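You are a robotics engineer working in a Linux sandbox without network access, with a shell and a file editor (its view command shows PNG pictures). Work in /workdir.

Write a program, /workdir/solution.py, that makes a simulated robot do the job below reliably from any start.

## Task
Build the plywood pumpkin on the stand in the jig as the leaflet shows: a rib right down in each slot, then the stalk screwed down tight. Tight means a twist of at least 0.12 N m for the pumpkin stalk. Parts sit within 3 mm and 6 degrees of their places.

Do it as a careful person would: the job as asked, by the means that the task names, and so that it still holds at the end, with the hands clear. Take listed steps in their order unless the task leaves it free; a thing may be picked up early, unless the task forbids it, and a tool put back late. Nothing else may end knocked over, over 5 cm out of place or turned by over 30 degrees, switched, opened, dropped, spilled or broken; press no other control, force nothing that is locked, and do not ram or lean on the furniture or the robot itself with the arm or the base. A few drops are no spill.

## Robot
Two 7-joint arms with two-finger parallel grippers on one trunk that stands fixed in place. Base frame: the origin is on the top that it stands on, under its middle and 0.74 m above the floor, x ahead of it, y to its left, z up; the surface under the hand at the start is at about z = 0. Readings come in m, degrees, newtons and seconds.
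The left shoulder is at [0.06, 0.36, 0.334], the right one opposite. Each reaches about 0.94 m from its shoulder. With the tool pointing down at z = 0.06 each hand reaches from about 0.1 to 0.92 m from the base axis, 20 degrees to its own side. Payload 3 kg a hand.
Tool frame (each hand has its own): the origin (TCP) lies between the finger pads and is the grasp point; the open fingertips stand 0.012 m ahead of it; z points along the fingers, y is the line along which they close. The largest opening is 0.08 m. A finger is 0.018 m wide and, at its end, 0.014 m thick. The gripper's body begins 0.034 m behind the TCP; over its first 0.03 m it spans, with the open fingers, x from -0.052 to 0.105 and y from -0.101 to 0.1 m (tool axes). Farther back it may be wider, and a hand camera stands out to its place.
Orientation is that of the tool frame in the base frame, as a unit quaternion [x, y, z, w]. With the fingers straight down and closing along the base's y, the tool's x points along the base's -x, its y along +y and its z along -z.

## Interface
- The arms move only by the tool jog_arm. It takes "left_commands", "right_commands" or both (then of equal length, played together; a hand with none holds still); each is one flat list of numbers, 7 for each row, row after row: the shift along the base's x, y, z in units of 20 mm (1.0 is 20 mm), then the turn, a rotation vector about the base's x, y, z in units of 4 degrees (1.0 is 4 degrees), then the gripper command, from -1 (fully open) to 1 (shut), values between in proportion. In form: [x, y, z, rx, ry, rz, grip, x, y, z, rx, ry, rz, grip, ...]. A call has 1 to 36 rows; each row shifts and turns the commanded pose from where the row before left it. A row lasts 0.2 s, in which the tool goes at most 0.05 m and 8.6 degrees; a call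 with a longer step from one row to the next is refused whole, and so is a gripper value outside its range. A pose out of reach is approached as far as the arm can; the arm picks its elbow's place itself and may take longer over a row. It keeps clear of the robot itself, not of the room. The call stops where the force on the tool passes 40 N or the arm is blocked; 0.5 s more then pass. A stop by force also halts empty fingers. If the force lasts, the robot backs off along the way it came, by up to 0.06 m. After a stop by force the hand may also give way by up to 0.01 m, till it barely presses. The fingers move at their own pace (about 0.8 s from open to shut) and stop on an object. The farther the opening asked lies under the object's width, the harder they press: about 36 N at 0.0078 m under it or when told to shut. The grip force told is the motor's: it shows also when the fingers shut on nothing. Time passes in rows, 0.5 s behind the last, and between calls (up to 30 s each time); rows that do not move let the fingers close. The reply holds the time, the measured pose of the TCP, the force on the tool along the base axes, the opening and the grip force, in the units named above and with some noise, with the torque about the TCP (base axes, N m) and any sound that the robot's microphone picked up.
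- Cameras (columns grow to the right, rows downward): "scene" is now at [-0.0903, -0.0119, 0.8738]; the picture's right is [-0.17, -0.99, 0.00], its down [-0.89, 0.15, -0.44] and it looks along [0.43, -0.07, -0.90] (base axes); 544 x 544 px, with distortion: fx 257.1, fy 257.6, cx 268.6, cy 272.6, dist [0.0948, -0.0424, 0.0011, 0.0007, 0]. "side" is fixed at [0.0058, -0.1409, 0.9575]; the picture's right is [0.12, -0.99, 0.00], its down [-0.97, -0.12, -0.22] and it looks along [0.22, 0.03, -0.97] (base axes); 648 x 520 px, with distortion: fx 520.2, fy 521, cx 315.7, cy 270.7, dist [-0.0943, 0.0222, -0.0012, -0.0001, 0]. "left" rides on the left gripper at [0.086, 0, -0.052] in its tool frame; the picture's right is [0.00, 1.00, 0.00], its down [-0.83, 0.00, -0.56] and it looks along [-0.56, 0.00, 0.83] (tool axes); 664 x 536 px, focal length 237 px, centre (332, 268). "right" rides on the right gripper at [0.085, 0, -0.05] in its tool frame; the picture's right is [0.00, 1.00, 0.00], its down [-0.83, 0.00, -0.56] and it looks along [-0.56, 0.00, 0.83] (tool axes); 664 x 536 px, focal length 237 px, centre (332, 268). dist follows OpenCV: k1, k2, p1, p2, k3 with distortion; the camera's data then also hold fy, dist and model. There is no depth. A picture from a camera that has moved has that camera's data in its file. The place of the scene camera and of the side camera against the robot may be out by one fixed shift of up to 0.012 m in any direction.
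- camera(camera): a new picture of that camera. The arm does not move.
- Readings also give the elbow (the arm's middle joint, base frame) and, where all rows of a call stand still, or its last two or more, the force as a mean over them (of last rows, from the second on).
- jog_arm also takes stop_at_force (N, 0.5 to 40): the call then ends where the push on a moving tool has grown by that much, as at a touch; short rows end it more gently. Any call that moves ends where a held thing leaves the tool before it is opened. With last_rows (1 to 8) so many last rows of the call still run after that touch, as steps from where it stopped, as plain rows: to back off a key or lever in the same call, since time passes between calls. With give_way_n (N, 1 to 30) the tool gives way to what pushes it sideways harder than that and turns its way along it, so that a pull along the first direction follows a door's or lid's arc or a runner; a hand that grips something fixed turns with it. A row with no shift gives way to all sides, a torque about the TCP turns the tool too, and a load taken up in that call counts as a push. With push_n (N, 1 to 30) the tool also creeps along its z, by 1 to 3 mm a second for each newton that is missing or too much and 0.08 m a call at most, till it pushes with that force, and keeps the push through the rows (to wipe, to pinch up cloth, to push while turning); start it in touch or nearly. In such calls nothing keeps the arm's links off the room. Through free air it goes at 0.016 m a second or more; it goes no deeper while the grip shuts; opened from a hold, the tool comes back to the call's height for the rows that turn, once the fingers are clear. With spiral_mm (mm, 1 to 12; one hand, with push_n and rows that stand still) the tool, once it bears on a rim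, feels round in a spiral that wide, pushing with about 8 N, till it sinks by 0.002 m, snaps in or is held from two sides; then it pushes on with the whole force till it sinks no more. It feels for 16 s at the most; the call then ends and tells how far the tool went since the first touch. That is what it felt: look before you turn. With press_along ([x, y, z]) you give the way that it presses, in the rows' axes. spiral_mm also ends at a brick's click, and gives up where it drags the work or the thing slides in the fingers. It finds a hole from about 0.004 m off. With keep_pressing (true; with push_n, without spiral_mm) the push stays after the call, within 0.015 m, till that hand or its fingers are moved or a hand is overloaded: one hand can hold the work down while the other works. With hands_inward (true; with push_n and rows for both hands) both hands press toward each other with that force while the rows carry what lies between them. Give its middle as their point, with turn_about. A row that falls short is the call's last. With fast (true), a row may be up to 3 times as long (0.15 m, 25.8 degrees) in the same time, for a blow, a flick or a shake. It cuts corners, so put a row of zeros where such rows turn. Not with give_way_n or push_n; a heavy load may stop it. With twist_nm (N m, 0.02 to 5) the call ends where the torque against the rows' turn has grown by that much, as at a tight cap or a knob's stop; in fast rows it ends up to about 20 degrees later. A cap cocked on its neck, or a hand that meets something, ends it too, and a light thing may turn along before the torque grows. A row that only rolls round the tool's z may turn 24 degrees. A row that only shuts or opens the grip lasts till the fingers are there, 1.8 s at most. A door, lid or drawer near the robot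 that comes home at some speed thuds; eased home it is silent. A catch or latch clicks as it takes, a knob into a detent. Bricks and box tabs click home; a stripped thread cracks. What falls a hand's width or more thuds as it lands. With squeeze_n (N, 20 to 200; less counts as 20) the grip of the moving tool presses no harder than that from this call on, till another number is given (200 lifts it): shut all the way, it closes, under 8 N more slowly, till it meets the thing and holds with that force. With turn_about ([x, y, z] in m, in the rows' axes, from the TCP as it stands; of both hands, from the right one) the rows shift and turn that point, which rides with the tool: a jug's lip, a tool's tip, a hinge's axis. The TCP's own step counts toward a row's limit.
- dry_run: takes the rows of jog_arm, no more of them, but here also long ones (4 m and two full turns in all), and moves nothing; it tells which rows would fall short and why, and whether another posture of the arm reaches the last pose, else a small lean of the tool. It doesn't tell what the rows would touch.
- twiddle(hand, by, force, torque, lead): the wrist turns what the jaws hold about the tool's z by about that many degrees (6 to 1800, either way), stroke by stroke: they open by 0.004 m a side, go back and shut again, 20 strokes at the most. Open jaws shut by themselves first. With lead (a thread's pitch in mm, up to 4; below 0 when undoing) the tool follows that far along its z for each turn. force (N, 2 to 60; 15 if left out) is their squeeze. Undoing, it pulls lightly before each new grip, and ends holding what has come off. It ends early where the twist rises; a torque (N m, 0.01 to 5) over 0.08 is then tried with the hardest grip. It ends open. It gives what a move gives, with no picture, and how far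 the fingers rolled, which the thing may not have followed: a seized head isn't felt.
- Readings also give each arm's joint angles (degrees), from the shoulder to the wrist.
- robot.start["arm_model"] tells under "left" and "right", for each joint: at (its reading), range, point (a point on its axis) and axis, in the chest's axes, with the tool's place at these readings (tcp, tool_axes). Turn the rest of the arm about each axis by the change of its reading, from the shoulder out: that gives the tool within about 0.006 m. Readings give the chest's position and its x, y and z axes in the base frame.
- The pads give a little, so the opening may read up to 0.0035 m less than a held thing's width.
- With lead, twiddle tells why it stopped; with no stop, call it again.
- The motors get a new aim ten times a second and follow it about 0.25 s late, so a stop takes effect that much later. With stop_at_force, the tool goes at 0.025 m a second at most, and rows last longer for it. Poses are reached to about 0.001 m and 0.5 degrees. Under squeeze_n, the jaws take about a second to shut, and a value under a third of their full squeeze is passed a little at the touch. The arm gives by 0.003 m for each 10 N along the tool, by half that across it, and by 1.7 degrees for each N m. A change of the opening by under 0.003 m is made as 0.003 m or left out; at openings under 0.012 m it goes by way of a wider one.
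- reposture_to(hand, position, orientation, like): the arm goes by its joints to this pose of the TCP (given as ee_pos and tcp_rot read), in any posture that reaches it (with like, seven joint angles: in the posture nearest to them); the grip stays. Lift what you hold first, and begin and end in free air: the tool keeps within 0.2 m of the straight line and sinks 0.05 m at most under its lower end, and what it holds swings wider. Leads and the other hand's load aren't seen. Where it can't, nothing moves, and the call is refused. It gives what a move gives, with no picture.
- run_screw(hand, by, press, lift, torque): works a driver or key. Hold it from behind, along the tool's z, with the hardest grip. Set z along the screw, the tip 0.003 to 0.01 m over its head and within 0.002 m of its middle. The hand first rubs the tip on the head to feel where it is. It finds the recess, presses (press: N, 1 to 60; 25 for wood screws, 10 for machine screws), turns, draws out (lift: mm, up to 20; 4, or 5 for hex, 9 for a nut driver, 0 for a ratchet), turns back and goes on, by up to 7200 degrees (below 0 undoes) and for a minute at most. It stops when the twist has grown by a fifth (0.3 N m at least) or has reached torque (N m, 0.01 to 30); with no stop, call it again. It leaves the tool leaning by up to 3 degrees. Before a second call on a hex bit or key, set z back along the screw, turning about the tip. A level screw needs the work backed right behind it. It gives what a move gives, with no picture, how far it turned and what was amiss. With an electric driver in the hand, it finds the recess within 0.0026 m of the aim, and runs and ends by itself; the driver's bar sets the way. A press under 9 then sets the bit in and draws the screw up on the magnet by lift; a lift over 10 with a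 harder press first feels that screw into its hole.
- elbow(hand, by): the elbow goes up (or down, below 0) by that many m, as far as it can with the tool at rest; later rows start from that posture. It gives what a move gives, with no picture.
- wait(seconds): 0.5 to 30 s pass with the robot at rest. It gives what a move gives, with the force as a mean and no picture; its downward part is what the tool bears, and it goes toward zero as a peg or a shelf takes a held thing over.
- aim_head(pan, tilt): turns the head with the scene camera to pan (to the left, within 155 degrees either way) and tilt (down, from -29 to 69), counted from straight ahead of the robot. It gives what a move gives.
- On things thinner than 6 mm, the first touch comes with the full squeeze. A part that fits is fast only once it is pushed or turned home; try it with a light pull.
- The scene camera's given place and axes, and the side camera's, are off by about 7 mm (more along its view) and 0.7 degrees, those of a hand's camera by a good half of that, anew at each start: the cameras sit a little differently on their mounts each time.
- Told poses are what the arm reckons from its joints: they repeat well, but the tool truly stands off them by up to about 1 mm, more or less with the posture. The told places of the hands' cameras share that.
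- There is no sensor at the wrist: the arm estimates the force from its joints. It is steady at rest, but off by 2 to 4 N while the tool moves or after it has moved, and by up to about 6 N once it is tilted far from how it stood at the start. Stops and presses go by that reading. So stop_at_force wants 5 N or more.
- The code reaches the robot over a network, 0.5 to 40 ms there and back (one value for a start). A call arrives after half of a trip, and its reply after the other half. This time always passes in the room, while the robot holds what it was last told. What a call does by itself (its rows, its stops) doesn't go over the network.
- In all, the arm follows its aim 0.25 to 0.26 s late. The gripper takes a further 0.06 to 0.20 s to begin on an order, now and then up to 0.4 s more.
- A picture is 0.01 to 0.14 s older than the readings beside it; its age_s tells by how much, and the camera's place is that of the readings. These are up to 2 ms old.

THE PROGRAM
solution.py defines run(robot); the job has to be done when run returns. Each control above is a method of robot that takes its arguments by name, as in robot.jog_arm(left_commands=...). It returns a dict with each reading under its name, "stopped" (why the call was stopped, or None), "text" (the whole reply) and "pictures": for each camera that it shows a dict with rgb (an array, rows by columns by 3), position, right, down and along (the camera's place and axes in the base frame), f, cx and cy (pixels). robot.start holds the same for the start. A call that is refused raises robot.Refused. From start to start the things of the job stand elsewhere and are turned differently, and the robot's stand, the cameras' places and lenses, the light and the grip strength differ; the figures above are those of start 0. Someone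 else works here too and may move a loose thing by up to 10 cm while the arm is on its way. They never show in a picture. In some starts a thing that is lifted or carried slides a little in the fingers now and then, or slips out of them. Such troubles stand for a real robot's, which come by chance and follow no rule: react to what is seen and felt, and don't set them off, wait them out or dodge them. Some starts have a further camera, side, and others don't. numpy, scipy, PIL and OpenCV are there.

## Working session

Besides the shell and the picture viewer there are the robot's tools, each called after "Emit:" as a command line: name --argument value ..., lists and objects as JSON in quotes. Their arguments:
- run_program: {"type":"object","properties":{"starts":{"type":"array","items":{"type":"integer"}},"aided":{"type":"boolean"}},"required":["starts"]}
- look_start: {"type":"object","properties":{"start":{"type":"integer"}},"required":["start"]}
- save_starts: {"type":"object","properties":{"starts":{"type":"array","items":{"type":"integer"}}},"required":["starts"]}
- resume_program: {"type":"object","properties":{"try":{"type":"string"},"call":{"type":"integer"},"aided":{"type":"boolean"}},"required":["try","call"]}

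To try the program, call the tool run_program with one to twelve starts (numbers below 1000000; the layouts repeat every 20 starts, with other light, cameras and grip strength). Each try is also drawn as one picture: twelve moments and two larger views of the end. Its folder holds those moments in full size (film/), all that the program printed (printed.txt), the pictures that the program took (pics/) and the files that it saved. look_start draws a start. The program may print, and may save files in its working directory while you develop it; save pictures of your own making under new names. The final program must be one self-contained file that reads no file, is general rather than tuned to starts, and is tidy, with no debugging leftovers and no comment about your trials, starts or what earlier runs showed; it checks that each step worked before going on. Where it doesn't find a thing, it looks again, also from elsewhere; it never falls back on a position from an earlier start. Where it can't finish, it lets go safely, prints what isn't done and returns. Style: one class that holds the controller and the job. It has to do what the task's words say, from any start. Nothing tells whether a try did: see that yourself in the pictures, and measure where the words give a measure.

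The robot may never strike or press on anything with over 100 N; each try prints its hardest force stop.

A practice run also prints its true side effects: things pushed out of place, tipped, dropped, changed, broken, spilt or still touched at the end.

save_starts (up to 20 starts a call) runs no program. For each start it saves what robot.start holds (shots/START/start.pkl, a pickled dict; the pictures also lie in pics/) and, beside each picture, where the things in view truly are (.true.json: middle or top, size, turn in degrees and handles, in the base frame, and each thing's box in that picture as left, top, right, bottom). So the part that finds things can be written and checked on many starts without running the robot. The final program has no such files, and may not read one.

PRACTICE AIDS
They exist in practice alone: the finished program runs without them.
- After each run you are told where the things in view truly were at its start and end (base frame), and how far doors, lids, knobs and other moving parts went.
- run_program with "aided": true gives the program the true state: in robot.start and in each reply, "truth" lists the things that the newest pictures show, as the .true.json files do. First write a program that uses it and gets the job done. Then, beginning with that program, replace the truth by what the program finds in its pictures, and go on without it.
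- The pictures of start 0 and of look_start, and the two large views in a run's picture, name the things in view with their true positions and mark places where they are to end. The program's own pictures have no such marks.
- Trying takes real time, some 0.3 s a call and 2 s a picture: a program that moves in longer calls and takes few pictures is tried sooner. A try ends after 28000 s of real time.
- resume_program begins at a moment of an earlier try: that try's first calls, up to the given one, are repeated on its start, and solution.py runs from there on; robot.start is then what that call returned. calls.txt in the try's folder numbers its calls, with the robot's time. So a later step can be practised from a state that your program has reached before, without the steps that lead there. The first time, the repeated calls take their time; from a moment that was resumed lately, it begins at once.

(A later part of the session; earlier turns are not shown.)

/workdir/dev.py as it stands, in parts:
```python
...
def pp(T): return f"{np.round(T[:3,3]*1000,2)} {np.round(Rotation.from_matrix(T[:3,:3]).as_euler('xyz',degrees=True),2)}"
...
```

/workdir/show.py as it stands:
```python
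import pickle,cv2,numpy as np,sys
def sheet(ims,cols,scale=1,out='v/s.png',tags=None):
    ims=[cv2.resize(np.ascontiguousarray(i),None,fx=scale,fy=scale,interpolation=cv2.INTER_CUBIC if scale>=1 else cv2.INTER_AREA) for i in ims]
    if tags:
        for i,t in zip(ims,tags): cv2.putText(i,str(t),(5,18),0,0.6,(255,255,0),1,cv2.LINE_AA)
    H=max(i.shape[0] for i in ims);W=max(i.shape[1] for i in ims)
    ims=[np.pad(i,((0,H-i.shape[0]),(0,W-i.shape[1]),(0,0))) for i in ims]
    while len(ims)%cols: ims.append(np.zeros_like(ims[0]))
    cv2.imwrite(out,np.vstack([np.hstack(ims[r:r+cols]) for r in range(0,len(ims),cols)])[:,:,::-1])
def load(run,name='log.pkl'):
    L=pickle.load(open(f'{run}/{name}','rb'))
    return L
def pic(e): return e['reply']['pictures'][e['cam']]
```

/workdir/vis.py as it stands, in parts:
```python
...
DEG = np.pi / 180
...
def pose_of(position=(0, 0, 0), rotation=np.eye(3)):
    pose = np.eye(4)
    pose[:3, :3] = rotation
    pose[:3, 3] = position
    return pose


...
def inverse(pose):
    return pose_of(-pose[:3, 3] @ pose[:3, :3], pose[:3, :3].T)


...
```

```bash
cd /workdir; sed -n 345,358p vis.py; ls runs/008_start19; cat runs/008_start19/trace.txt | cut -c1-260
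```

```text
                weight = edges.weight / (1 + (edges.miss / scale) ** 2) ** 2 / (scale + 0.3) ** 2
                blocks = np.array([t, count, count + 1 + v] if calibrate else [t])
                index = (blocks[:, None] * 6 + np.arange(6)).ravel()
                slopes = np.c_[by_thing, by_camera, by_camera][:, :len(index)]
                normal[np.ix_(index, index)] += slopes.T @ (slopes * weight[:, None])
                pull[index] += slopes.T @ (weight * edges.miss)
            step = -np.linalg.solve(normal, pull).reshape(-1, 6)
            for thing, change in zip(things, step):
                thing.pose = nudged(thing.pose, change)
            if calibrate:
                mount = mount + step[count]
                for view, change in zip(views, step[count + 1:]):
                    view.error = view.error + change
    for t, thing in enumerate(things):
calls.txt
film
film.png
pics
printed.txt
solution.py
spy.pkl
trace.txt
1 jog t1.4 [521.    0.4 370.3] w0.0802 F[2.5, -0.8, -0.4] [] [] 
2 jog t3.9 [521.1   0.4 369.8] w0.0802 F[2.3, -0.8, 0.1] [] [] 
3 jog t7.0 [299.7 -50.5 359.4] w0.0802 F[1.2, -0.6, 0.5] [] [] 
4 cam
5 jog t11.6 [ 386.3 -175.4  200.5] w0.0802 F[0.2, 0.9, 0.5] [] [] 
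6 cam
7 jog t14.4 [ 368.7 -165.7  199.4] w0.0802 F[1.1, -0.6, -0.6] [] [] 
8 cam
9 jog t17.1 [ 350.9 -175.2  200. ] w0.0802 F[-0.7, 0.8, 0.9] [] [] 
10 cam
11 jog t19.2 [ 328.4 -192.6  200. ] w0.0802 F[0.9, -0.9, 1.0] [] [] 
12 cam
    survey [-3.  -1.4 -1.8] [-0.2 -0.1 -0.1] [ 365.1 -185.9    0. ] [-0.   0.1  0.2] [0.94, 0.96, 0.98, 0.94, 0.95, 0.97, 0.98] [ 137.1 -258.9    0.4] [ -0.   -0.  -19.9]
14 jog t28.0 [ 301.7 -370.6  170.3] w0.0243 F[0.9, -0.3, 0.2] [] [] 
15 cam
    pre [ 0.2 -0.3  0.1] [ 0.1  0.1 -0.2] 0.86
16 jog t29.0 [ 299.5 -372.   140.3] w0.0243 F[1.5, -0.6, 2.6] [] [] | rib [ 1  1 73] z[0.009, 0.125] y-90.0 t0
17 jog t30.7 [ 300.8 -371.5  111.6] w0.0243 F[0.7, -1.5, 2.5] ['stop_at_force'] [] | rib [ 0 -1 45] z[0.009, 0.125] y-90.0 t0
18 jog t31.6 [ 300.8 -371.5  111.6] w0.008 F[0.9, -1.4, 2.2] [] [] | rib [ 0  0 45] z[0.009, 0.125] y-90.0 t0
19 cam
    grip [-0.4  0.1  0. ] [-0.3  0.   0.3] 0.9 0.92
20 jog t33.0 [ 301.  -371.1  141.9] w0.008 F[1.4, -1.3, -1.2] [] [] | rib [ 1  0 44] z[0.04, 0.156] y-90.0 t0
21 cam
    held [-0.   0.2  0. ] [-0.  0. -0.] 0.91 0.85
    carry 0
22 jog t35.8 [ 320.9 -210.5  142.5] w0.008 F[0.0, -1.3, 1.8] [] [] | rib [ 1  1 45] z[0.04, 0.156] y-150.0 t1
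23 jog t36.7 [ 322.4 -209.7  130.3] w0.008 F[1.4, -1.8, 1.8] [] [] | rib [ 0  1 44] z[0.028, 0.144] y-150.0 t0
24 cam
    held [-0.   1.2 -0. ] [ 0.2 -0.  -0.1] 0.68 0.38
    SLID [-0.1  1.   0.3] [ 0.1 -0.5  0. ] 0.91 0.88
    stand [0.  0.  0.4] [-0.  0.  0.] 0.89 416
    over [[-0.6, 0.2, 19.0], [-1.3, 0.2, 18.7]]
25 jog t38.2 [ 321.4 -210.7  127. ] w0.008 F[1.3, -0.2, 0.3] [] [] | rib [ 1  0 44] z[0.025, 0.141] y-150.0 t0
26 cam
    held [ 0.  -0.3 -0. ] [-0.1  0.  -0.1] 0.79 0.0
    SLID [ 1.  -0.2 -1. ] [-0.1 -0.4 -0.1] 0.86 0.88
    stand [ 0.   0.1 -0.5] [ 0.  0. -0.] 0.91 412
    over [[1.7, 0.5, 15.4], [0.4, 0.5, 15.0]]
27 jog t39.7 [ 321.2 -210.8  126.2] w0.008 F[0.6, -0.7, 1.1] [] [] | rib [ 1  0 44] z[0.024, 0.141] y-150.0 t1
28 cam
    held [ 0.  -0.4  0. ] [-0.1  0.   0. ] 0.72 0.56
    stand [-0.  -0.1  0.5] [-0. -0. -0.] 0.91 413
    over [[-0.1, 0.1, 14.2], [0.5, 0.2, 14.4]]
29 jog t41.2 [ 321.4 -211.1  123.6] w0.008 F[0.7, -0.6, 1.8] ['stop_at_force'] ['stopped in row 4 (left hand): the force on the tool changed by as much as was asked; the commanded pose now li'] | rib [ 1  0 44] z[0.021, 0.138] y-150.0 t1
    gap 0.01161524625391903
30 jog t46.3 [ 319.5 -212.8  111.3] w0.008 F[0.9, -0.1, 1.6] ['push_n', 'spiral_mm'] ['the left tool went since the first touch: [-0.0017, -0.002, -0.0123]', 'stopped in row 1 (left hand): it sank and bears again, or is held from two sides; the commanded pose 
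    SPIRAL gap -0.0006875556358566966
31 jog t47.2 [ 319.5 -212.8  111.3] w0.0239 F[1.3, -0.8, 0.4] [] [] | rib [ 2  0 44] z[0.009, 0.125] y-150.0 t0
32 jog t48.4 [ 319.2 -213.1  169.1] w0.0239 F[1.5, -1.5, -1.1] [] [] 
33 cam
    stand [ 0.2 -1.1 -0.1] [ 0. -0.  0.] 0.84 451
    check 210 [ 0.2 -0.2  0.3] 0.89 86
34 dry no
35 dry no
37 jog t50.9 [ 365.8 -370.6  169.9] w0.0239 F[1.6, 0.1, 0.3] [] [] 
38 cam
    pre [ 0.  -0.2  0.2] [ 0.1  0.1 -0.3] 0.94
39 jog t51.8 [ 366.  -370.8  140.5] w0.0239 F[0.2, -2.0, 0.5] [] [] | rib [13 -1 72] z[0.009, 0.125] y-90.0 t0
40 jog t53.5 [ 365.2 -371.3  112. ] w0.0239 F[2.0, -0.7, 2.6] ['stop_at_force'] [] | rib [ 8  0 44] z[0.009, 0.125] y-90.0 t0
41 jog t54.6 [ 365.2 -371.3  112.1] w0.008 F[1.9, -0.7, 2.8] [] [] | rib [ 8  0 44] z[0.009, 0.125] y-90.0 t0
42 cam
    grip [-0.3  0.5  0.1] [-0.1  0.1 -0. ] 0.92 0.92
43 jog t56.0 [ 365.5 -371.7  142.1] w0.008 F[0.1, -1.8, -0.3] [] [] | rib [ 8 -1 44] z[0.04, 0.155] y-90.0 t0
44 cam
    held [-0.  -0.3  0.1] [0. 0. 0.] 0.87 0.29
    SLID [-1.4 -0.3  0.8] [0.  0.1 0. ] 0.95 0.94
    carry 0
45 jog t58.6 [ 364.6 -236.4  141.7] w0.008 F[1.1, -3.0, 1.2] [] [] | rib [ 8  0 44] z[0.039, 0.155] y-90.0 t0
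46 jog t59.5 [ 366.4 -238.7  131.3] w0.008 F[0.1, -0.3, 2.1] [] [] | rib [ 7  0 44] z[0.029, 0.145] y-90.0 t0
47 cam
    held [ 0.   0.3 -0. ] [ 0. -0.  0.] 0.88 0.89
    stand [-0.   0.2 -0.2] [-0.  0. -0.] 0.95 328
    over [[1.5, 1.5, 19.8], [1.5, 1.3, 19.8]]
48 jog t60.3 [ 365.1 -236.7  126.2] w0.008 F[1.8, -1.1, 1.6] [] [] | rib [ 8  0 43] z[0.024, 0.139] y-90.0 t0
49 cam
    held [ 0.  -0.2  0. ] [-0.1  0.   0. ] 0.81 0.67
    stand [ 0.2 -0.2  0.2] [-0.  0.  0.] 0.93 322
    over [[-0.8, -0.1, 14.5], [-0.6, -0.3, 14.5]]
50 jog t61.2 [ 364.9 -238.   127.7] w0.008 F[2.2, -0.1, 1.0] [] [] | rib [ 8  0 44] z[0.025, 0.141] y-90.0 t0
51 cam
    held [-0.  -0.1 -0. ] [-0. -0.  0.] 0.79 0.89
    stand [-0.1  0.2  0.1] [ 0. -0. -0.] 0.94 323
    over [[0.8, -0.3, 15.9], [0.9, -0.3, 15.9]]
52 jog t62.7 [ 364.5 -237.   123.2] w0.008 F[0.9, -1.6, 2.1] ['stop_at_force'] ['stopped in row 5 (left hand): the force on the tool changed by as much as was asked; the commanded pose now li'] | rib [ 8  0 45] z[0.021, 0.136] y-90.0 t0
    gap 0.011369581678742476
53 jog t71.6 [ 366.  -239.5  113. ] w0.008 F[-1.4, -0.5, -0.1] ['push_n', 'spiral_mm'] ['the left tool went since the first touch: [0.0013, -0.0006, 0.0006]', 'stopped in row 1 (left hand): it sank and bears again, or is held from two sides; the commanded pose
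    SPIRAL gap 0.0011350855970507084
54 jog t72.5 [ 366.9 -239.5  112.9] w0.0239 F[0.9, -0.9, -0.1] [] [] | rib [11 -1 45] z[0.009, 0.125] y-90.0 t0
55 jog t73.6 [ 366.4 -239.2  170.2] w0.0239 F[0.2, -3.1, 0.0] [] [] 
56 cam
    stand [ 0.7 -0.3  0.2] [-0.  0.  0.] 0.88 376
    check 270 [0.3 0.  0. ] 0.89 58
57 dry no
58 dry no
59 dry no
60 dry no
61 dry no
62 dry no
64 jog t76.2 [429.1  -0.3 170.4] w0.0239 F[2.7, -1.4, 0.5] [] [] 
65 cam
    pre [-0.5 -0.8  0. ] [ 0.1 -0.   0.1] 0.88
66 jog t77.2 [431.1  -1.8 140.1] w0.0239 F[0.3, -0.7, 1.1] [] [] | rib [ 3 -1 73] z[0.009, 0.125] y90.0 t0
67 jog t78.9 [430.7  -1.1 112.2] w0.0239 F[0.3, -0.2, 1.3] ['stop_at_force'] [] | rib [ 2  0 45] z[0.009, 0.125] y90.0 t0
68 jog t80.0 [430.7  -1.1 112.3] w0.008 F[0.1, -1.0, 1.1] [] [] | rib [ 2  1 45] z[0.009, 0.125] y90.0 t0
69 cam
    grip [-0.   0.1 -0. ] [ 0.5 -0.   0. ] 0.9 0.62
70 jog t81.2 [430.3  -0.8 141.6] w0.008 F[0.4, -0.9, -0.5] [] [] | rib [ 2  0 45] z[0.039, 0.154] y90.0 t0
71 cam
    held [ 0.   0.7 -0. ] [ 0.1 -0.  -0.2] 0.9 0.62
    carry 0
72 jog t85.8 [ 408.6 -211.1  143.4] w0.008 F[1.2, -0.5, 1.3] [] [] | rib [ 2 -1 45] z[0.041, 0.156] y-29.0 t1
73 jog t86.8 [ 408.7 -211.   133.3] w0.008 F[-0.2, -1.6, 0.8] [] [] | rib [ 2  0 45] z[0.03, 0.146] y-30.0 t1
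74 cam
    held [-0.   0.6  0.1] [ 0.2  0.  -0.4] 0.75 0.77
    stand [-0.  -0.2 -0.5] [-0.  -0.   0.1] 0.95 151
    over [[-0.6, 0.2, 20.7], [-0.1, 0.2, 20.8]]
75 jog t87.6 [ 408.7 -210.8  128.2] w0.008 F[0.6, -2.0, 1.3] [] [] | rib [ 1  0 45] z[0.025, 0.141] y-29.0 t0
76 cam
    held [ 0.  -0.5  0. ] [-0.2  0.  -0.2] 0.81 0.85
    stand [-0.4  0.1 -0.2] [-0. -0.  0.] 0.95 152
    over [[0.5, 0.4, 15.7], [0.2, 0.1, 15.6]]
77 jog t88.4 [ 408.4 -210.4  126.7] w0.008 F[1.2, -0.5, -0.6] [] [] | rib [ 2 -1 45] z[0.024, 0.14] y-29.0 t1
78 cam
    held [ 0.   0.5 -0. ] [ 0.1 -0.  -0. ] 0.8 0.69
    stand [ 0.2 -0.  -0.1] [-0.  -0.  -0.1] 0.94 196
    over [[-1.0, 0.5, 14.4], [-0.5, 0.3, 14.5]]
79 jog t90.0 [ 409.  -209.9  123.6] w0.008 F[0.6, -0.5, 0.4] ['stop_at_force'] ['stopped in row 5 (left hand): the force on the tool changed by as much as was asked; the commanded pose now li'] | rib [ 1  0 46] z[0.021, 0.136] y-29.0 t1
    gap 0.011286959370302056
80 jog t93.2 [ 409.7 -211.   112.5] w0.008 F[-0.7, -1.7, 1.5] ['push_n', 'spiral_mm'] ['the left tool went since the first touch: [0.0007, -0.0003, -0.011]', 'stopped in row 1 (left hand): it sank and bears again, or is held from two sides; the commanded pose 
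    SPIRAL gap 0.00024775656666148685
81 jog t94.1 [ 409.7 -211.   112.4] w0.0239 F[-0.7, -2.0, 0.9] [] [] | rib [ 1 -1 45] z[0.009, 0.125] y-29.0 t0
82 jog t95.2 [ 409.4 -210.6  169.8] w0.0239 F[2.1, -0.9, 0.3] [] [] 
83 cam
    stand [-0.1 -0.3 -0. ] [ 0. -0.  0.] 0.93 334
    check 330 [ 0.1  0.3 -0.2] 0.91 118
85 jog t99.2 [365.9  -1.5 170.5] w0.0239 F[0.3, -2.0, 1.8] [] [] 
86 cam
    pre [-1.  -0.5 -0.1] [ 0.1 -0.1 -0.1] 0.92
87 jog t100.2 [364.8  -2.5 139.5] w0.0239 F[0.5, 0.0, 0.8] [] [] | rib [ 4  1 72] z[0.009, 0.125] y90.0 t0
88 jog t102.0 [365.4  -1.3 112. ] w0.0239 F[0.3, -2.4, 1.0] ['stop_at_force'] [] | rib [ 2  0 45] z[0.009, 0.125] y90.0 t0
89 jog t103.1 [365.4  -1.3 112. ] w0.008 F[0.5, -2.4, 1.2] [] [] | rib [ 2  0 45] z[0.009, 0.125] y90.0 t0
90 cam
    grip [-0.2 -0.2  0.2] [0.3 0.  0.1] 0.89 0.62
91 jog t104.5 [365.3  -1.1 142.1] w0.008 F[0.1, -1.5, 0.3] [] [] | rib [ 2  0 45] z[0.039, 0.155] y90.0 t0
92 cam
    held [ 0.  -0.1 -0. ] [ 0.1 -0.   0.1] 0.86 0.62
    carry 0
93 jog t107.1 [ 408.7 -162.3  142. ] w0.008 F[-0.2, -1.3, -0.3] [] [] | rib [ 3  0 45] z[0.039, 0.155] y30.0 t0
94 jog t108.0 [ 408.4 -161.6  131.8] w0.008 F[0.3, -1.0, 0.1] [] [] | rib [ 2  0 45] z[0.029, 0.145] y30.0 t0
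95 cam
    held [ 0.   0.4 -0. ] [ 0.4 -0.  -0.1] 0.7 0.58
    stand [0.5 0.2 0.1] [-0. -0.  0.] 0.94 139
    over [[-0.2, 0.1, 19.8], [-0.5, -0.1, 19.8]]
96 jog t108.8 [ 408.4 -161.8  127.3] w0.008 F[1.5, -1.3, 1.9] [] [] | rib [ 3  0 45] z[0.025, 0.14] y30.0 t0
97 cam
    held [ 0.   1.4 -0. ] [ 0.2 -0.  -0.5] 0.77 0.23
    SLID [2.4 1.2 1.2] [-0.   0.4 -0.5] 0.94 0.85
    stand [-0.1  0.2  0. ] [-0. -0.  0.] 0.93 136
    over [[2.4, 0.4, 16.2], [2.6, 0.2, 16.3]]
98 jog t110.3 [ 406.1 -163.   126.2] w0.008 F[1.4, -0.8, 1.8] [] [] | rib [ 2  0 45] z[0.023, 0.139] y31.0 t1
99 cam
    held [-0.  -0.8 -0. ] [-0.   0.   0.1] 0.91 0.92
    stand [ 0.1 -0.3  0.2] [-0. -0.  0.] 0.92 140
    over [[-0.9, -0.5, 14.9], [0.1, -0.3, 15.2]]
100 jog t111.6 [ 406.4 -163.2  124.7] w0.008 F[1.0, -1.2, 1.5] ['stop_at_force'] ['stopped in row 3 (left hand): the force on the tool changed by as much as was asked; the commanded pose now li'] | rib [ 2 -1 45] z[0.022, 0.138] y31.0 t1
    gap 0.013411757306003465
101 jog t126.1 [ 408.  -158.7  112.4] w0.008 F[1.0, -0.4, 3.3] ['push_n', 'spiral_mm'] ['the left tool went since the first touch: [0.0014, 0.0045, -0.0127]', 'stopped in row 1 (left hand): it sank and bears again, or is held from two sides; the commanded pose
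    SPIRAL gap 0.0010849405888570182
102 jog t127.2 [ 408.  -158.7  112.2] w0.0239 F[1.2, -0.4, 2.5] [] [] | rib [ 0  0 45] z[0.009, 0.125] y32.0 t0
103 jog t128.5 [ 407.5 -158.8  170.4] w0.0239 F[0.8, -1.3, -0.4] [] [] 
104 cam
    stand [-1.3  1.3  0.1] [0.  0.  0.6] 0.9 263
    check 30 [0.2 0.5 0.1] 0.88 117
106 jog t133.4 [299.9  -0.6 170.1] w0.0239 F[1.1, -2.2, 0.4] [] [] 
107 cam
    pre [ 0.2 -0.6  0.1] [-0.   0.  -0.1] 0.96
108 jog t134.4 [299.7  -0.7 139.9] w0.0239 F[0.6, 0.7, 1.1] [] [] | rib [-2  0 73] z[0.009, 0.125] y90.0 t0
109 jog t136.1 [300.5  -0.4 112.3] w0.0239 F[0.6, -0.4, 1.7] ['stop_at_force'] [] | rib [-1  0 45] z[0.009, 0.125] y90.0 t0
110 jog t137.2 [300.6  -0.3 112.3] w0.008 F[0.7, -0.4, 1.7] [] [] | rib [-1  0 45] z[0.009, 0.125] y90.0 t0
111 cam
    grip [ 0.1 -0.5 -0. ] [ 0.1 -0.  -0. ] 0.88 0.77
112 jog t138.4 [301.   -0.2 141.9] w0.008 F[0.8, 0.5, -0.7] [] [] | rib [-1  0 45] z[0.039, 0.155] y90.0 t0
113 cam
    held [-0.   0.1  0. ] [-0.1  0.   0.1] 0.9 0.92
    carry 0
114 jog t140.4 [ 363.4 -137.   143.2] w0.008 F[0.3, 0.3, -0.2] [] [] | rib [-1 -1 45] z[0.04, 0.156] y91.0 t0
115 jog t141.3 [ 364.5 -137.   132.9] w0.008 F[0.6, 0.1, 0.2] [] [] | rib [-1  0 45] z[0.03, 0.146] y91.0 t0
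116 cam
    held [-0.  -0.3  0. ] [-0.1 -0.  -0.1] 0.88 0.89
    stand [0.  0.3 0.1] [ 0.1 -0.  -0.1] 0.84 304
    over [[-0.6, -0.0, 20.2], [-0.7, -0.5, 20.2]]
117 jog t142.2 [ 364.  -135.9  126.9] w0.008 F[1.7, -1.1, 1.2] [] [] | rib [-1  0 45] z[0.024, 0.14] y91.0 t0
118 cam
    held [0.  0.1 0. ] [0.1 0.  0.1] 0.85 0.44
    SLID [-62.4   0.4  51.6] [-0.1 16.5 -0.5] 0.61 0.6
    stand [-0.1  0.4 -0. ] [0.1 0.  0.1] 0.85 292
    over [[-59.8, -0.4, 52.7], [-31.6, 0.5, 56.3]]
119 jog t144.7 [363.7 -98.8 118.4] w0.008 F[0.6, 0.3, 28.7] [] [] | rib [18  0 36] z[0.015, 0.143] y91.0 t11
120 cam
    held [ 0.  -0.1  0. ] [0.1 0.  0.2] 0.24 0.2
    SLID [50.2 -2.2  2.3] [ -0.9 -24.3   0.1] 0.6 0.71
    stand [ 0.3 -0.  -0.3] [-0. -0. -0.] 0.81 136
    over [[35.8, -2.1, 47.8], [0.3, -0.5, 29.5]]
121 jog t146.5 [364.  -98.2 118. ] w0.008 F[0.7, 0.0, 3.7] ['stop_at_force'] ['stopped in row 2 (left hand): the force on the tool changed by as much as was asked; the commanded pose now li'] | rib [19  0 35] z[0.014, 0.143] y91.0 t11
    gap 0.047449562821229974
122 jog t157.9 [367.3 -88.4 115.6] w0.008 F[1.6, -3.3, 10.2] ['push_n', 'spiral_mm'] ['the left tool went since the first touch: [0.0033, 0.0096, -0.0025]'] | rib [19  0 36] z[0.012, 0.141] y88.0 t13
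    SPIRAL gap 0.045134699737477024
123 jog t158.9 [368.2 -88.6 114.4] w0.008 F[0.2, -1.7, 1.2] [] ['stops so far: 1, the hardest at 46 N', 'stopped in row 3 (left hand): the force on the tool passed its limit at 46 N (the readings are from after the '] | rib [17  0 31] z[0.015, 0.145] y88.0 t14
124 jog t160.7 [ 365.3 -105.9  107.7] w0.008 F[1.1, -1.5, 1.5] [] ['stops so far: 2, the hardest at 46 N', 'stopped in row 7 (left hand): the force on the tool passed its limit at 40 N (the readings are from after the '] | rib [ 4  0 29] z[0.015, 0.143] y90.0 
125 cam
    held [-0.  -0.3 -0. ] [-0.3 -0.  -0.2] 0.46 0.12
    SLID [-4.6 -0.4  1.2] [-0.3  2.4 -0.3] 0.6 0.8
    stand [ 0.2 -0.8  0.2] [-0. -0. -0.] 0.86 170
    over [[11.4, -3.1, 39.3], [1.6, -0.4, 36.0]]
126 jog t162.8 [ 365.  -110.1  102.3] w0.0072 F[-0.1, -0.3, 4.6] [] ['stops so far: 3, the hardest at 46 N', 'stopped in row 4 (left hand): the force on the tool passed its limit at 41 N (the readings are from after the '] | rib [ 0  0 23] z[0.016, 0.143] y91.
127 cam
    held [ 0.  -0.9  0. ] [-0.6  0.  -0. ] 0.55 0.2
    SLID [17.2 -0.8 -2.4] [-0.5 -9.4  0.1] 0.57 0.86
    stand [-0.1 -0.2 -0. ] [-0.   0.  -0.1] 0.91 186
    over [[17.7, -3.6, 40.9], [-0.6, -1.5, 33.8]]
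128 jog t164.6 [ 366.5 -113.2  103.3] w0.0072 F[0.4, -1.4, 1.9] [] ['stops so far: 4, the hardest at 52 N', 'stopped in row 3 (left hand): the force on the tool passed its limit at 52 N (the readings are from after the '] | rib [-5  0 24] z[0.017, 0.141] y92.0
129 cam
    held [0.  0.4 0. ] [0.4 0.  0.2] 0.5 0.2
    SLID [-1.   0.2  1.5] [0.3 0.1 0.2] 0.56 0.8
    stand [-0.  -0.1  0.3] [ 0.  0. -0.] 0.88 240
    over [[10.5, -4.8, 43.9], [-1.8, -3.4, 39.6]]
130 jog t166.3 [ 366.4 -112.9  103.2] w0.0072 F[-0.3, -1.4, 2.9] ['stop_at_force'] ['stops so far: 4, the hardest at 52 N', 'stopped in row 3 (left hand): the force on the tool changed by as much as was asked; the commanded pose now li'] | rib [-5  0 24] z[0.0
    gap 0.04389336285398779
131 jog t167.9 [ 365.6 -112.9  102.6] w0.0 F[0.5, -1.2, 0.7] ['push_n', 'spiral_mm'] ['the left tool went since the first touch: [-0.001, 0.0, -0.0006]', 'stops so far: 4, the hardest at 52 N', 'stopped in row 1 (left hand): the held thing left the tool; the c
    SPIRAL gap 0.04342036274675556
132 jog t169.0 [ 365.9 -112.5   79.3] w0.0 F[0.6, -1.5, 1.2] [] ['stops so far: 4, the hardest at 52 N'] | rib [-38   1  29] z[-0.007, 0.099] y91.0 t74
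133 jog t170.1 [ 362.5 -118.6   77.1] w0.0 F[1.8, 0.1, 1.3] [] ['stops so far: 4, the hardest at 52 N'] | rib [-46  -3  20] z[-0.007, 0.099] y91.0 t74
134 cam
    LOST 90
135 jog t171.7 [ 362.5 -118.6   76.9] w0.0794 F[1.8, 0.2, 1.3] [] ['stops so far: 4, the hardest at 52 N'] 
136 jog t179.0 [ 363.1 -118.5  300.5] w0.0794 F[-0.2, -1.5, 0.3] [] ['stops so far: 4, the hardest at 52 N'] 
137 cam
138 dry no
139 dry no
140 dry no
141 jog t180.2 [ 363.  -118.6  300.5] w0.0498 F[-0.2, -1.3, -0.1] [] ['stops so far: 4, the hardest at 52 N'] 
142 jog t180.9 [ 363.  -118.6  300.5] w0.0498 F[-0.2, -1.4, -0.1] [] ['stops so far: 4, the hardest at 52 N'] 
```

```bash
cd /workdir; cat > t9.py <<'E'
import pickle
from dev import *
start,log=pickle.load(open('runs/008_start19/spy.pkl','rb'))
last=None
for i,(n,k,r) in enumerate(log[:120],1):
    if n=='jog_arm': last=r
    if n=='camera':
        p=r['pictures']['left']
        R=Rotation.from_matrix(np.stack([p['right'],p['down'],p['along']],1)).as_matrix()
        T=pose_of(last['left_ee_pos'],Rotation.from_quat(last['left_tcp_rot']).as_matrix())
        print(i,pp(inverse(T)@pose_of(p['position'],R)),p.get('age_s'),[k for k in r if k not in('pictures',)] if i<5 else '', [k for k in p] if i<5 else '')
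print(log[3][2]['text'])
print(log[28][2]['text'][:1500])
E
python t9.py
```

```text
4 [ 85.46   0.46 -51.84] [-34.15  -0.03  90.01] 0.041 ['stopped', 'text', 'taken', 'truth'] ['position', 'right', 'down', 'along', 'f', 'cx', 'cy', 'age_s', 'rgb']
6 [ 86.83   0.84 -51.43] [-34.36  -0.01  89.98] 0.029  
8 [ 85.98   0.47 -51.36] [-34.32  -0.02  89.98] 0.032  
10 [ 85.82  -0.4  -51.46] [-34.2   -0.03  89.97] 0.035  
12 [ 85.98  -1.18 -51.62] [-34.16  -0.04  89.98] 0.041  
15 [ 85.35   0.35 -51.66] [-34.26  -0.08  89.93] 0.049  
19 [ 85.77   0.12 -51.38] [-34.26  -0.03  89.91] 0.043  
21 [ 85.57   0.46 -51.68] [-34.25  -0.02  90.05] 0.039  
24 [ 86.48   1.03 -51.77] [-34.31   0.09  90.  ] 0.033  
26 [ 86.56   0.96 -51.31] [-34.29  -0.02  90.  ] 0.04  
28 [ 86.5    0.72 -51.72] [-34.31  -0.04  90.02] 0.024  
33 [ 86.29   0.84 -51.84] [-34.28   0.02  89.92] 0.027  
38 [ 85.57   0.83 -51.48] [-34.26  -0.09  90.05] 0.039  
42 [ 85.8    0.63 -51.38] [-34.24  -0.08  89.93] 0.027  
44 [ 85.86   0.24 -51.59] [-34.25  -0.05  89.94] 0.023  
47 [ 85.64   0.52 -51.36] [-34.28  -0.01  90.  ] 0.049  
49 [ 85.67   0.61 -51.52] [-34.34  -0.13  90.06] 0.053  
51 [ 85.77   0.42 -51.79] [-34.27  -0.02  90.  ] 0.043  
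56 [ 85.65   0.45 -51.65] [-34.26   0.03  90.  ] 0.038  
65 [ 85.54   0.69 -51.6 ] [-34.24  -0.17  89.92] 0.04  
69 [ 85.65   0.41 -51.46] [-34.3   -0.04  89.96] 0.045  
71 [ 85.95   0.21 -51.56] [-34.26  -0.04  89.95] 0.05  
74 [ 87.39   0.32 -51.66] [-34.23   0.06  90.01] 0.03  
76 [ 87.35   0.52 -51.76] [-34.28   0.18  89.97] 0.053  
78 [ 87.36   0.28 -51.46] [-34.29   0.08  89.97] 0.034  
83 [ 87.12   0.56 -51.57] [-34.19   0.09  89.98] 0.052  
86 [ 85.57   0.7  -51.78] [-34.21  -0.01  90.05] 0.044  
90 [ 85.55   0.53 -51.65] [-34.27  -0.05  90.  ] 0.026  
92 [ 85.65   0.63 -51.55] [-34.28  -0.1   89.96] 0.032  
95 [ 86.61   1.02 -51.63] [-34.27  -0.05  89.96] 0.025  
97 [ 86.78   0.58 -51.27] [-34.37  -0.05  90.03] 0.039  
99 [ 86.46   1.08 -51.75] [-34.26  -0.01  89.95] 0.029  
104 [ 86.56   1.07 -51.35] [-34.35  -0.04  90.  ] 0.034  
107 [ 87.    -0.51 -51.81] [-34.15   0.04  89.96] 0.027  
111 [ 87.07  -0.53 -51.88] [-34.11   0.11  90.01] 0.045  
113 [ 87.37  -0.33 -51.88] [-34.1    0.14  90.  ] 0.027  
116 [ 87.15  -0.36 -51.53] [-34.18   0.03  89.99] 0.041  
118 [ 86.72  -0.6  -51.8 ] [-34.14   0.1   89.94] 0.031  
120 [ 87.19  -0.93 -51.55] [-34.2   0.1  90. ] 0.046  
taken
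t: 41.2
left_ee_pos: [0.3214, -0.2111, 0.1236]
left_tcp_rot: [0.966, 0.259, 0.008, -0.002]
left_contact_force: [0.7, -0.6, 1.8]
left_torque: [0.08, 0.09, -0.03]
left_gripper_width: 0.008
left_grip_force: 43.3
left_joint angles: [45.1, 31.6, 21.6, 109.3, -18.2, 42.5, -72.5]
left_elbow: [0.2011, 0.175, 0.563]
right_ee_pos: [0.32, -0.3902, 0.56]
right_tcp_rot: [0.001, 1.0, -0.001, 0.001]
right_contact_force: [0.1, 1.6, 1.6]
right_torque: [-0.25, 0.12, -0.05]
right_gripper_width: 0.0802
right_grip_force: 0.0
right_joint angles: [12.0, -50.1, -9.3, 126.4, -7.4, 103.1, 4.3]
right_elbow: [-0.123, -0.412, 0.599]
left joints allow a turn about the tool's z of: [160.0, -230.0]
chest position: [-0.0, 0.0, 0.3341]
chest axes: [[1.0, 0.0, 0.0], [0.0, 1.0, 0.0], [0.0, 0.0, 1.0]]
head pan, tilt: [-12.5, 66.7]
stopped in row 4 (left hand): the force on the tool changed by as much as was asked; the commanded pose now lies on the row's line, as far along as the tool got
```

```bash
cd /workdir; cat > t10.py <<'E'
import pickle,sys
from dev import *
start,log=pickle.load(open(sys.argv[1],'rb'))
def tool(r): return pose_of(r['left_ee_pos'],Rotation.from_quat(r['left_tcp_rot']).as_matrix())
cmd=tool(start); prev=cmd
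for i,(n,k,r) in enumerate(log[:118],1):
    if n=='jog_arm' and 'left_commands' in k:
        rows=np.array(k['left_commands']).reshape(-1,7)
        for row in rows:
            cmd=pose_of(cmd[:3,3]+row[:3]*0.02,Rotation.from_rotvec(row[3:6]*4*DEG).as_matrix()@cmd[:3,:3])
        T=tool(r)
        e=(T-cmd)[:3,3]*1000; er=Rotation.from_matrix(T[:3,:3]@cmd[:3,:3].T).as_rotvec()/DEG
        print(i,len(rows),'move',np.round(rows[:,:3].sum(0)*20,1),'last',np.round(rows[-1,:3]*20,1),'err',np.round(e,1),np.round(er,2),'STOP' if r['stopped'] else '',r['left_contact_force'])
        if r['stopped']: cmd=T
E
python t10.py runs/008_start19/spy.pkl
```

```text
1 4 move [ 0.   0.  93.7] last [ 0.   0.  23.4] err [-0.2 -0.3  0.3] [0. 0. 0.]  [2.5, -0.8, -0.4]
3 13 move [-221.1  -50.4   -9.8] last [-17.   -3.9  -0.8] err [-0.4 -0.8 -0.8] [-0.16 -0.   -0.16]  [1.2, -0.6, 0.5]
5 9 move [  86.  -125.4 -159.4] last [  9.6 -13.9 -17.7] err [ 0.2 -0.3 -0.3] [ 0.31  0.01 -0.03]  [0.2, 0.9, 0.5]
7 9 move [-17.9   9.5  -0.5] last [-2.   1.1 -0.1] err [ 0.6 -0.2 -0.9] [-0.09  0.19 -0.03]  [1.1, -0.6, -0.6]
9 9 move [-17.7 -10.2   0.6] last [-2.  -1.1  0.1] err [ 0.4  0.5 -0.9] [-0.1  -0.02  0.17]  [-0.7, 0.8, 0.9]
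11 6 move [-21.9 -17.6   0. ] last [-3.7 -2.9  0. ] err [-0.1  0.7 -0.9] [ 0.05 -0.07  0.04]  [0.9, -0.9, 1.0]
14 15 move [ -27.6 -178.5  -30. ] last [ -1.8 -11.9  -2. ] err [ 0.8  1.2 -0.6] [ 0.07 -0.01 -0.26]  [0.9, -0.3, 0.2]
16 2 move [ -1.5  -0.9 -30.2] last [ -0.8  -0.4 -15.1] err [ 0.1  0.7 -0.4] [ 0.03  0.15 -0.16]  [1.5, -0.6, 2.6]
17 6 move [  0.7   0.5 -28.2] last [ 0.1  0.1 -4.7] err [ 0.8  0.6 -0.9] [-0.01  0.31 -0.07]  [0.7, -1.5, 2.5]
18 1 move [0. 0. 0.] last [0. 0. 0.] err [ 0.8  0.6 -0.9] [-0.01  0.31 -0.07]  [0.9, -1.4, 2.2]
20 4 move [ 0.  0. 30.] last [0.  0.  7.5] err [ 1.   1.  -0.6] [-0.01  0.31  0.09]  [1.4, -1.3, -1.2]
22 11 move [ 21.3 160.8  -0.4] last [ 1.9 14.6 -0. ] err [-0.5  0.8  0.4] [-0.06 -0.13 -0.01]  [0.0, -1.3, 1.8]
23 2 move [  1.4   0.2 -11. ] last [ 0.7  0.1 -5.5] err [-0.4  1.4 -0.8] [ 0.11 -0.06 -0.01]  [1.4, -1.8, 1.8]
25 1 move [-1.3 -0.5 -4. ] last [-1.3 -0.5 -4. ] err [-0.1  0.9 -0.1] [-0.2   0.3   0.02]  [1.3, -0.2, 0.3]
27 1 move [ 0.   0.5 -0.5] last [ 0.   0.5 -0.5] err [-0.3  0.2 -0.4] [-0.03 -0.02 -0.06]  [0.6, -0.7, 1.1]
29 10 move [  0.3   0.4 -18.2] last [ 0.   0.  -1.8] err [-0.4 -0.5 15.1] [ 0.2  -0.17 -0.09] STOP [0.7, -0.6, 1.8]
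30 1 move [0. 0. 0.] last [0. 0. 0.] err [ -1.9  -1.7 -12.3] [0.11 0.03 0.14] STOP [0.9, -0.1, 1.6]
31 1 move [0. 0. 0.] last [0. 0. 0.] err [0. 0. 0.] [0. 0. 0.]  [1.3, -0.8, 0.4]
32 3 move [ 0.  0. 58.] last [ 0.   0.  19.3] err [-0.3 -0.3 -0.2] [ 0. -0. -0.]  [1.5, -1.5, -1.1]
37 9 move [  46.6 -157.8    0.9] last [  5.2 -17.5   0.1] err [-0.3  0.  -0.3] [0.36 0.32 0.35]  [1.6, 0.1, 0.3]
39 1 move [ -0.6  -0.6 -29.9] last [ -0.6  -0.6 -29.9] err [0.5 0.4 0.2] [-0.04  0.17  0.28]  [0.2, -2.0, 0.5]
40 6 move [ -0.8  -0.4 -28.5] last [-0.1 -0.1 -4.7] err [0.5 0.3 0.2] [0.05 0.02 0.14]  [2.0, -0.7, 2.6]
41 1 move [0. 0. 0.] last [0. 0. 0.] err [0.5 0.3 0.3] [0.05 0.02 0.14]  [1.9, -0.7, 2.8]
43 4 move [ 0.  0. 30.] last [0.  0.  7.5] err [ 0.8 -0.1  0.3] [0.05 0.02 0.14]  [0.1, -1.8, -0.3]
45 6 move [ -0.2 134.2  -0.4] last [-0.  22.4 -0.1] err [0.1 1.  0.3] [0.11 0.04 0.11]  [1.1, -3.0, 1.2]
46 2 move [  0.7  -1.1 -10. ] last [ 0.4 -0.5 -5. ] err [ 1.2 -0.2 -0.1] [ 0.09 -0.02  0.08]  [0.1, -0.3, 2.1]
48 1 move [-1.4  1.5 -4.8] last [-1.4  1.5 -4.8] err [ 1.2  0.3 -0.4] [ 0.19 -0.19  0.18]  [1.8, -1.1, 1.6]
50 1 move [ 0.2 -0.6  0.5] last [ 0.2 -0.6  0.5] err [ 0.8 -0.3  0.6] [ 0.22 -0.22  0.18]  [2.2, -0.1, 1.0]
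52 10 move [  0.3   0.9 -19.9] last [ 0.   0.1 -2. ] err [ 0.1 -0.2 15.9] [ 0.33 -0.32  0.13] STOP [0.9, -1.6, 2.1]
53 1 move [0. 0. 0.] last [0. 0. 0.] err [  1.5  -2.5 -10.2] [-0.32  0.46 -0.37] STOP [-1.4, -0.5, -0.1]
54 1 move [0. 0. 0.] last [0. 0. 0.] err [ 0.9  0.  -0.1] [-0.16  0.    0.  ]  [0.9, -0.9, -0.1]
55 3 move [ 0.  0. 58.] last [ 0.   0.  19.3] err [ 0.4  0.3 -0.8] [ 0.    0.16 -0.01]  [0.2, -3.1, 0.0]
64 9 move [ 63.3 238.8  -0.4] last [ 7.  26.5 -0. ] err [-0.2  0.4 -0.2] [-0.29 -0.01 -0.41]  [2.7, -1.4, 0.5]
66 2 move [  1.3  -0.7 -30.6] last [  0.7  -0.3 -15.3] err [ 0.5 -0.4  0.1] [-0.05  0.17 -0.17]  [0.3, -0.7, 1.1]
67 6 move [ -0.7   0.8 -28.3] last [-0.1  0.1 -4.7] err [ 0.8 -0.6  0.4] [0.19 0.34 0.08]  [0.3, -0.2, 1.3]
68 1 move [0. 0. 0.] last [0. 0. 0.] err [ 0.8 -0.6  0.5] [ 0.19  0.34 -0.41]  [0.1, -1.0, 1.1]
70 3 move [ 0.  0. 30.] last [ 0.  0. 10.] err [ 0.4 -0.3 -0.2] [ 0.19  0.34 -0.41]  [0.4, -0.9, -0.5]
72 20 move [ -21.5 -210.2    1.6] last [ -1.1 -10.5   0.1] err [ 0.2 -0.4  0. ] [-0.21 -0.09  0.08]  [1.2, -0.5, 1.3]
73 2 move [  0.2   0.1 -10.2] last [ 0.1  0.1 -5.1] err [ 0.1 -0.5  0.1] [-0.04  0.13 -0.02]  [-0.2, -1.6, 0.8]
75 1 move [ 0.1  0.1 -5.7] last [ 0.1  0.1 -5.7] err [-0.1 -0.3  0.7] [ 0.24 -0.29 -0.22]  [0.6, -2.0, 1.3]
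77 1 move [-0.1  0.2 -0.8] last [-0.1  0.2 -0.8] err [-0.2 -0.1 -0. ] [ 0.43 -0.03 -0.14]  [1.2, -0.5, -0.6]
79 10 move [  0.2  -0.5 -18.4] last [ 0.  -0.1 -1.8] err [ 0.1  0.9 15.2] [ 0.25  0.3  -0.02] STOP [0.6, -0.5, 0.4]
80 1 move [0. 0. 0.] last [0. 0. 0.] err [  0.7  -1.1 -11.1] [0.7  0.41 0.13] STOP [-0.7, -1.7, 1.5]
81 1 move [0. 0. 0.] last [0. 0. 0.] err [ 0.   0.  -0.1] [ 0.14  0.08 -0.  ]  [-0.7, -2.0, 0.9]
82 3 move [ 0.  0. 58.] last [ 0.   0.  19.3] err [-0.3  0.4 -0.7] [ 0.14  0.08 -0.  ]  [2.1, -0.9, 0.3]
85 17 move [-44.8 209.9   0.1] last [-2.6 12.3  0. ] err [ 1.  -0.4 -0.1] [ 0.01 -0.22  0.18]  [0.3, -2.0, 1.8]
87 2 move [ -0.6  -0.3 -30.6] last [ -0.3  -0.1 -15.3] err [ 0.5 -1.1 -0.5] [-0.13 -0.08  0.19]  [0.5, 0.0, 0.8]
88 6 move [  0.5   0.7 -27.6] last [ 0.1  0.1 -4.6] err [ 0.5 -0.7 -0.4] [-0.27  0.07  0.2 ]  [0.3, -2.4, 1.0]
89 1 move [0. 0. 0.] last [0. 0. 0.] err [ 0.5 -0.7 -0.4] [-0.27  0.07  0.2 ]  [0.5, -2.4, 1.2]
91 4 move [ 0.  0. 30.] last [0.  0.  7.5] err [ 0.4 -0.5 -0.3] [-0.27  0.07  0.2 ]  [0.1, -1.5, 0.3]
93 10 move [  43.1 -160.6   -0.3] last [  4.3 -16.1  -0. ] err [ 0.7 -1.  -0.1] [-0.02  0.11 -0.13]  [-0.2, -1.3, -0.3]
94 2 move [ -0.3   0.6 -10.2] last [-0.2  0.3 -5.1] err [ 0.7 -0.9 -0.1] [-0.08 -0.07 -0.35]  [0.3, -1.0, 0.1]
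96 1 move [ 0.2  0.5 -4.9] last [ 0.2  0.5 -4.9] err [ 0.5 -1.6  0.2] [ 0.23 -0.19 -0.11]  [1.5, -1.3, 1.9]
98 1 move [-2.3 -1.4 -1.2] last [-2.3 -1.4 -1.2] err [ 0.5 -1.4  0.3] [-0.22  0.28  0.08]  [1.4, -0.8, 1.8]
100 10 move [ -0.2   0.1 -18.9] last [-0.   0.  -1.9] err [ 1.  -1.7 17.7] [-0.57  0.77  0.3 ] STOP [1.0, -1.2, 1.5]
101 1 move [0. 0. 0.] last [0. 0. 0.] err [  1.6   4.5 -12.3] [ 0.82 -0.36  0.98] STOP [1.0, -0.4, 3.3]
102 1 move [0. 0. 0.] last [0. 0. 0.] err [ 0.   0.  -0.2] [0. 0. 0.]  [1.2, -0.4, 2.5]
103 3 move [ 0.  0. 58.] last [ 0.   0.  19.3] err [-0.5 -0.1  0. ] [-0.11 -0.03 -0.  ]  [0.8, -1.3, -0.4]
106 18 move [-107.9  157.9   -0.4] last [-6.   8.8 -0. ] err [-0.2  0.2  0.1] [-0.15  0.03  0.14]  [1.1, -2.2, 0.4]
108 2 move [  0.4  -0.1 -30.1] last [  0.2  -0.  -15. ] err [-0.8  0.2 -0. ] [-0.04  0.05 -0.03]  [0.6, 0.7, 1.1]
109 6 move [  0.6   0.  -27.9] last [ 0.1  0.  -4.6] err [-0.6  0.5  0.3] [ 0.06  0.07 -0.12]  [0.6, -0.4, 1.7]
110 1 move [0. 0. 0.] last [0. 0. 0.] err [-0.5  0.6  0.3] [ 0.06  0.07 -0.12]  [0.7, -0.4, 1.7]
112 3 move [ 0.  0. 30.] last [ 0.  0. 10.] err [-0.1  0.7 -0.1] [ 0.06  0.07 -0.12]  [0.8, 0.5, -0.7]
114 7 move [  63.1 -136.3    0.7] last [  9.  -19.5   0.1] err [-0.8  0.2  0.5] [-0.02 -0.06 -0.  ]  [0.3, 0.3, -0.2]
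115 2 move [  0.7   0.5 -10.6] last [ 0.3  0.2 -5.3] err [-0.4 -0.3  0.8] [0.06 0.29 0.11]  [0.6, 0.1, 0.2]
117 1 move [-0.5  0.7 -5.2] last [-0.5  0.7 -5.2] err [-0.5  0.1  0.1] [ 0.01 -0.02  0.16]  [1.7, -1.1, 1.2]
```

```bash
cd /workdir; cat >> dev.py <<'E'
import pickle
def spy(run):
    import glob
    start,log=pickle.load(open(glob.glob(f'runs/{run}*/spy.pkl')[0],'rb')); return start,[None]+log
def spic(log,i,cam='left'):
    p=dict(log[i][2]['pictures'][cam]); p['rgb']=cv2.imdecode(p['rgb'],-1); return p
def last_state(log,i):
    while 'left_ee_pos' not in log[i][2] or log[i][0]=='dry_run': i-=1
    return log[i][2]
def grid(ims,name,cols=3,labels=None):
    h=max(i.shape[0] for i in ims); w=max(i.shape[1] for i in ims); rows=-(-len(ims)//cols)
    out=np.zeros((rows*h,cols*w,3),np.uint8)
    for k,i in enumerate(ims):
        i=np.ascontiguousarray(i)
        if labels is not None: cv2.putText(i,str(labels[k]),(4,16),0,0.55,(255,255,0),2)
        out[k//cols*h:k//cols*h+i.shape[0],k%cols*w:k%cols*w+i.shape[1]]=i
    cv2.imwrite('v/'+name+'.png',out[...,::-1])
E
python - <<'E'
from dev import *
s,L=spy('008')
ids=[21,28,111,113,118,97]
grid([spic(L,i)['rgb'][100:470,130:530] for i in ids],'a',3,ids)
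for j in s['arm_model']['left']['joints'] if isinstance(s['arm_model']['left'],dict) and 'joints' in s['arm_model']['left'] else [s['arm_model']['left']]: print(j)
for i in (106,114,11): print(L[i][2]['text'].split('\n')[6:8],[l for l in L[i][2]['text'].split('\n') if 'allow' in l])
E
```

```text
{'at': [33.2, 9.47, 4.91, 114.96, -0.97, 55.61, 38.58], 'range': [[-164.0, 164.0], [-99.0, 99.0], [-164.0, 164.0], [6.0, 174.0], [-164.0, 164.0], [-33.0, 179.0], [-209.0, 119.0]], 'point': [[0.06, 0.36, 0.0], [0.06, 0.36, 0.0], [0.1035, 0.3315, 0.3117], [0.1675, 0.2812, 0.2982], [0.4524, 0.0556, 0.1493], [0.4524, 0.0556, 0.1493], [0.5212, 0.0007, 0.0423]], 'axis': [[0.0, 0.0, -1.0], [0.5476, 0.8367, 0.0], [-0.1377, 0.0901, -0.9864], [0.6162, 0.7874, -0.0141], [-0.6449, 0.5148, 0.5649], [0.6238, 0.7816, -0.0001], [0.0001, 0.0001, 1.0]], 'slides': [False, False, False, False, False, False, False], 'tcp': [0.5212, 0.0007, -0.0577], 'tool_axes': [[-1.0, 0.0002, 0.0001], [0.0003, 1.0, -0.0001], [-0.0001, -0.0001, -1.0]]}
['left_grip_force: 0.0', 'left_joint angles: [-39.2, 40.8, 91.9, 145.6, -55.8, 51.9, -174.3]'] ["left joints allow a turn about the tool's z of: [40.0, -330.0]"]
['left_grip_force: 42.7', 'left_joint angles: [-4.2, 48.7, 68.3, 116.3, -56.3, 57.1, -175.4]'] ["left joints allow a turn about the tool's z of: [40.0, -330.0]"]
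['left_grip_force: 0.0', 'left_joint angles: [68.6, 20.2, -4.7, 111.8, 2.1, 48.2, 72.7]'] ["left joints allow a turn about the tool's z of: [320.0, -50.0]"]
```

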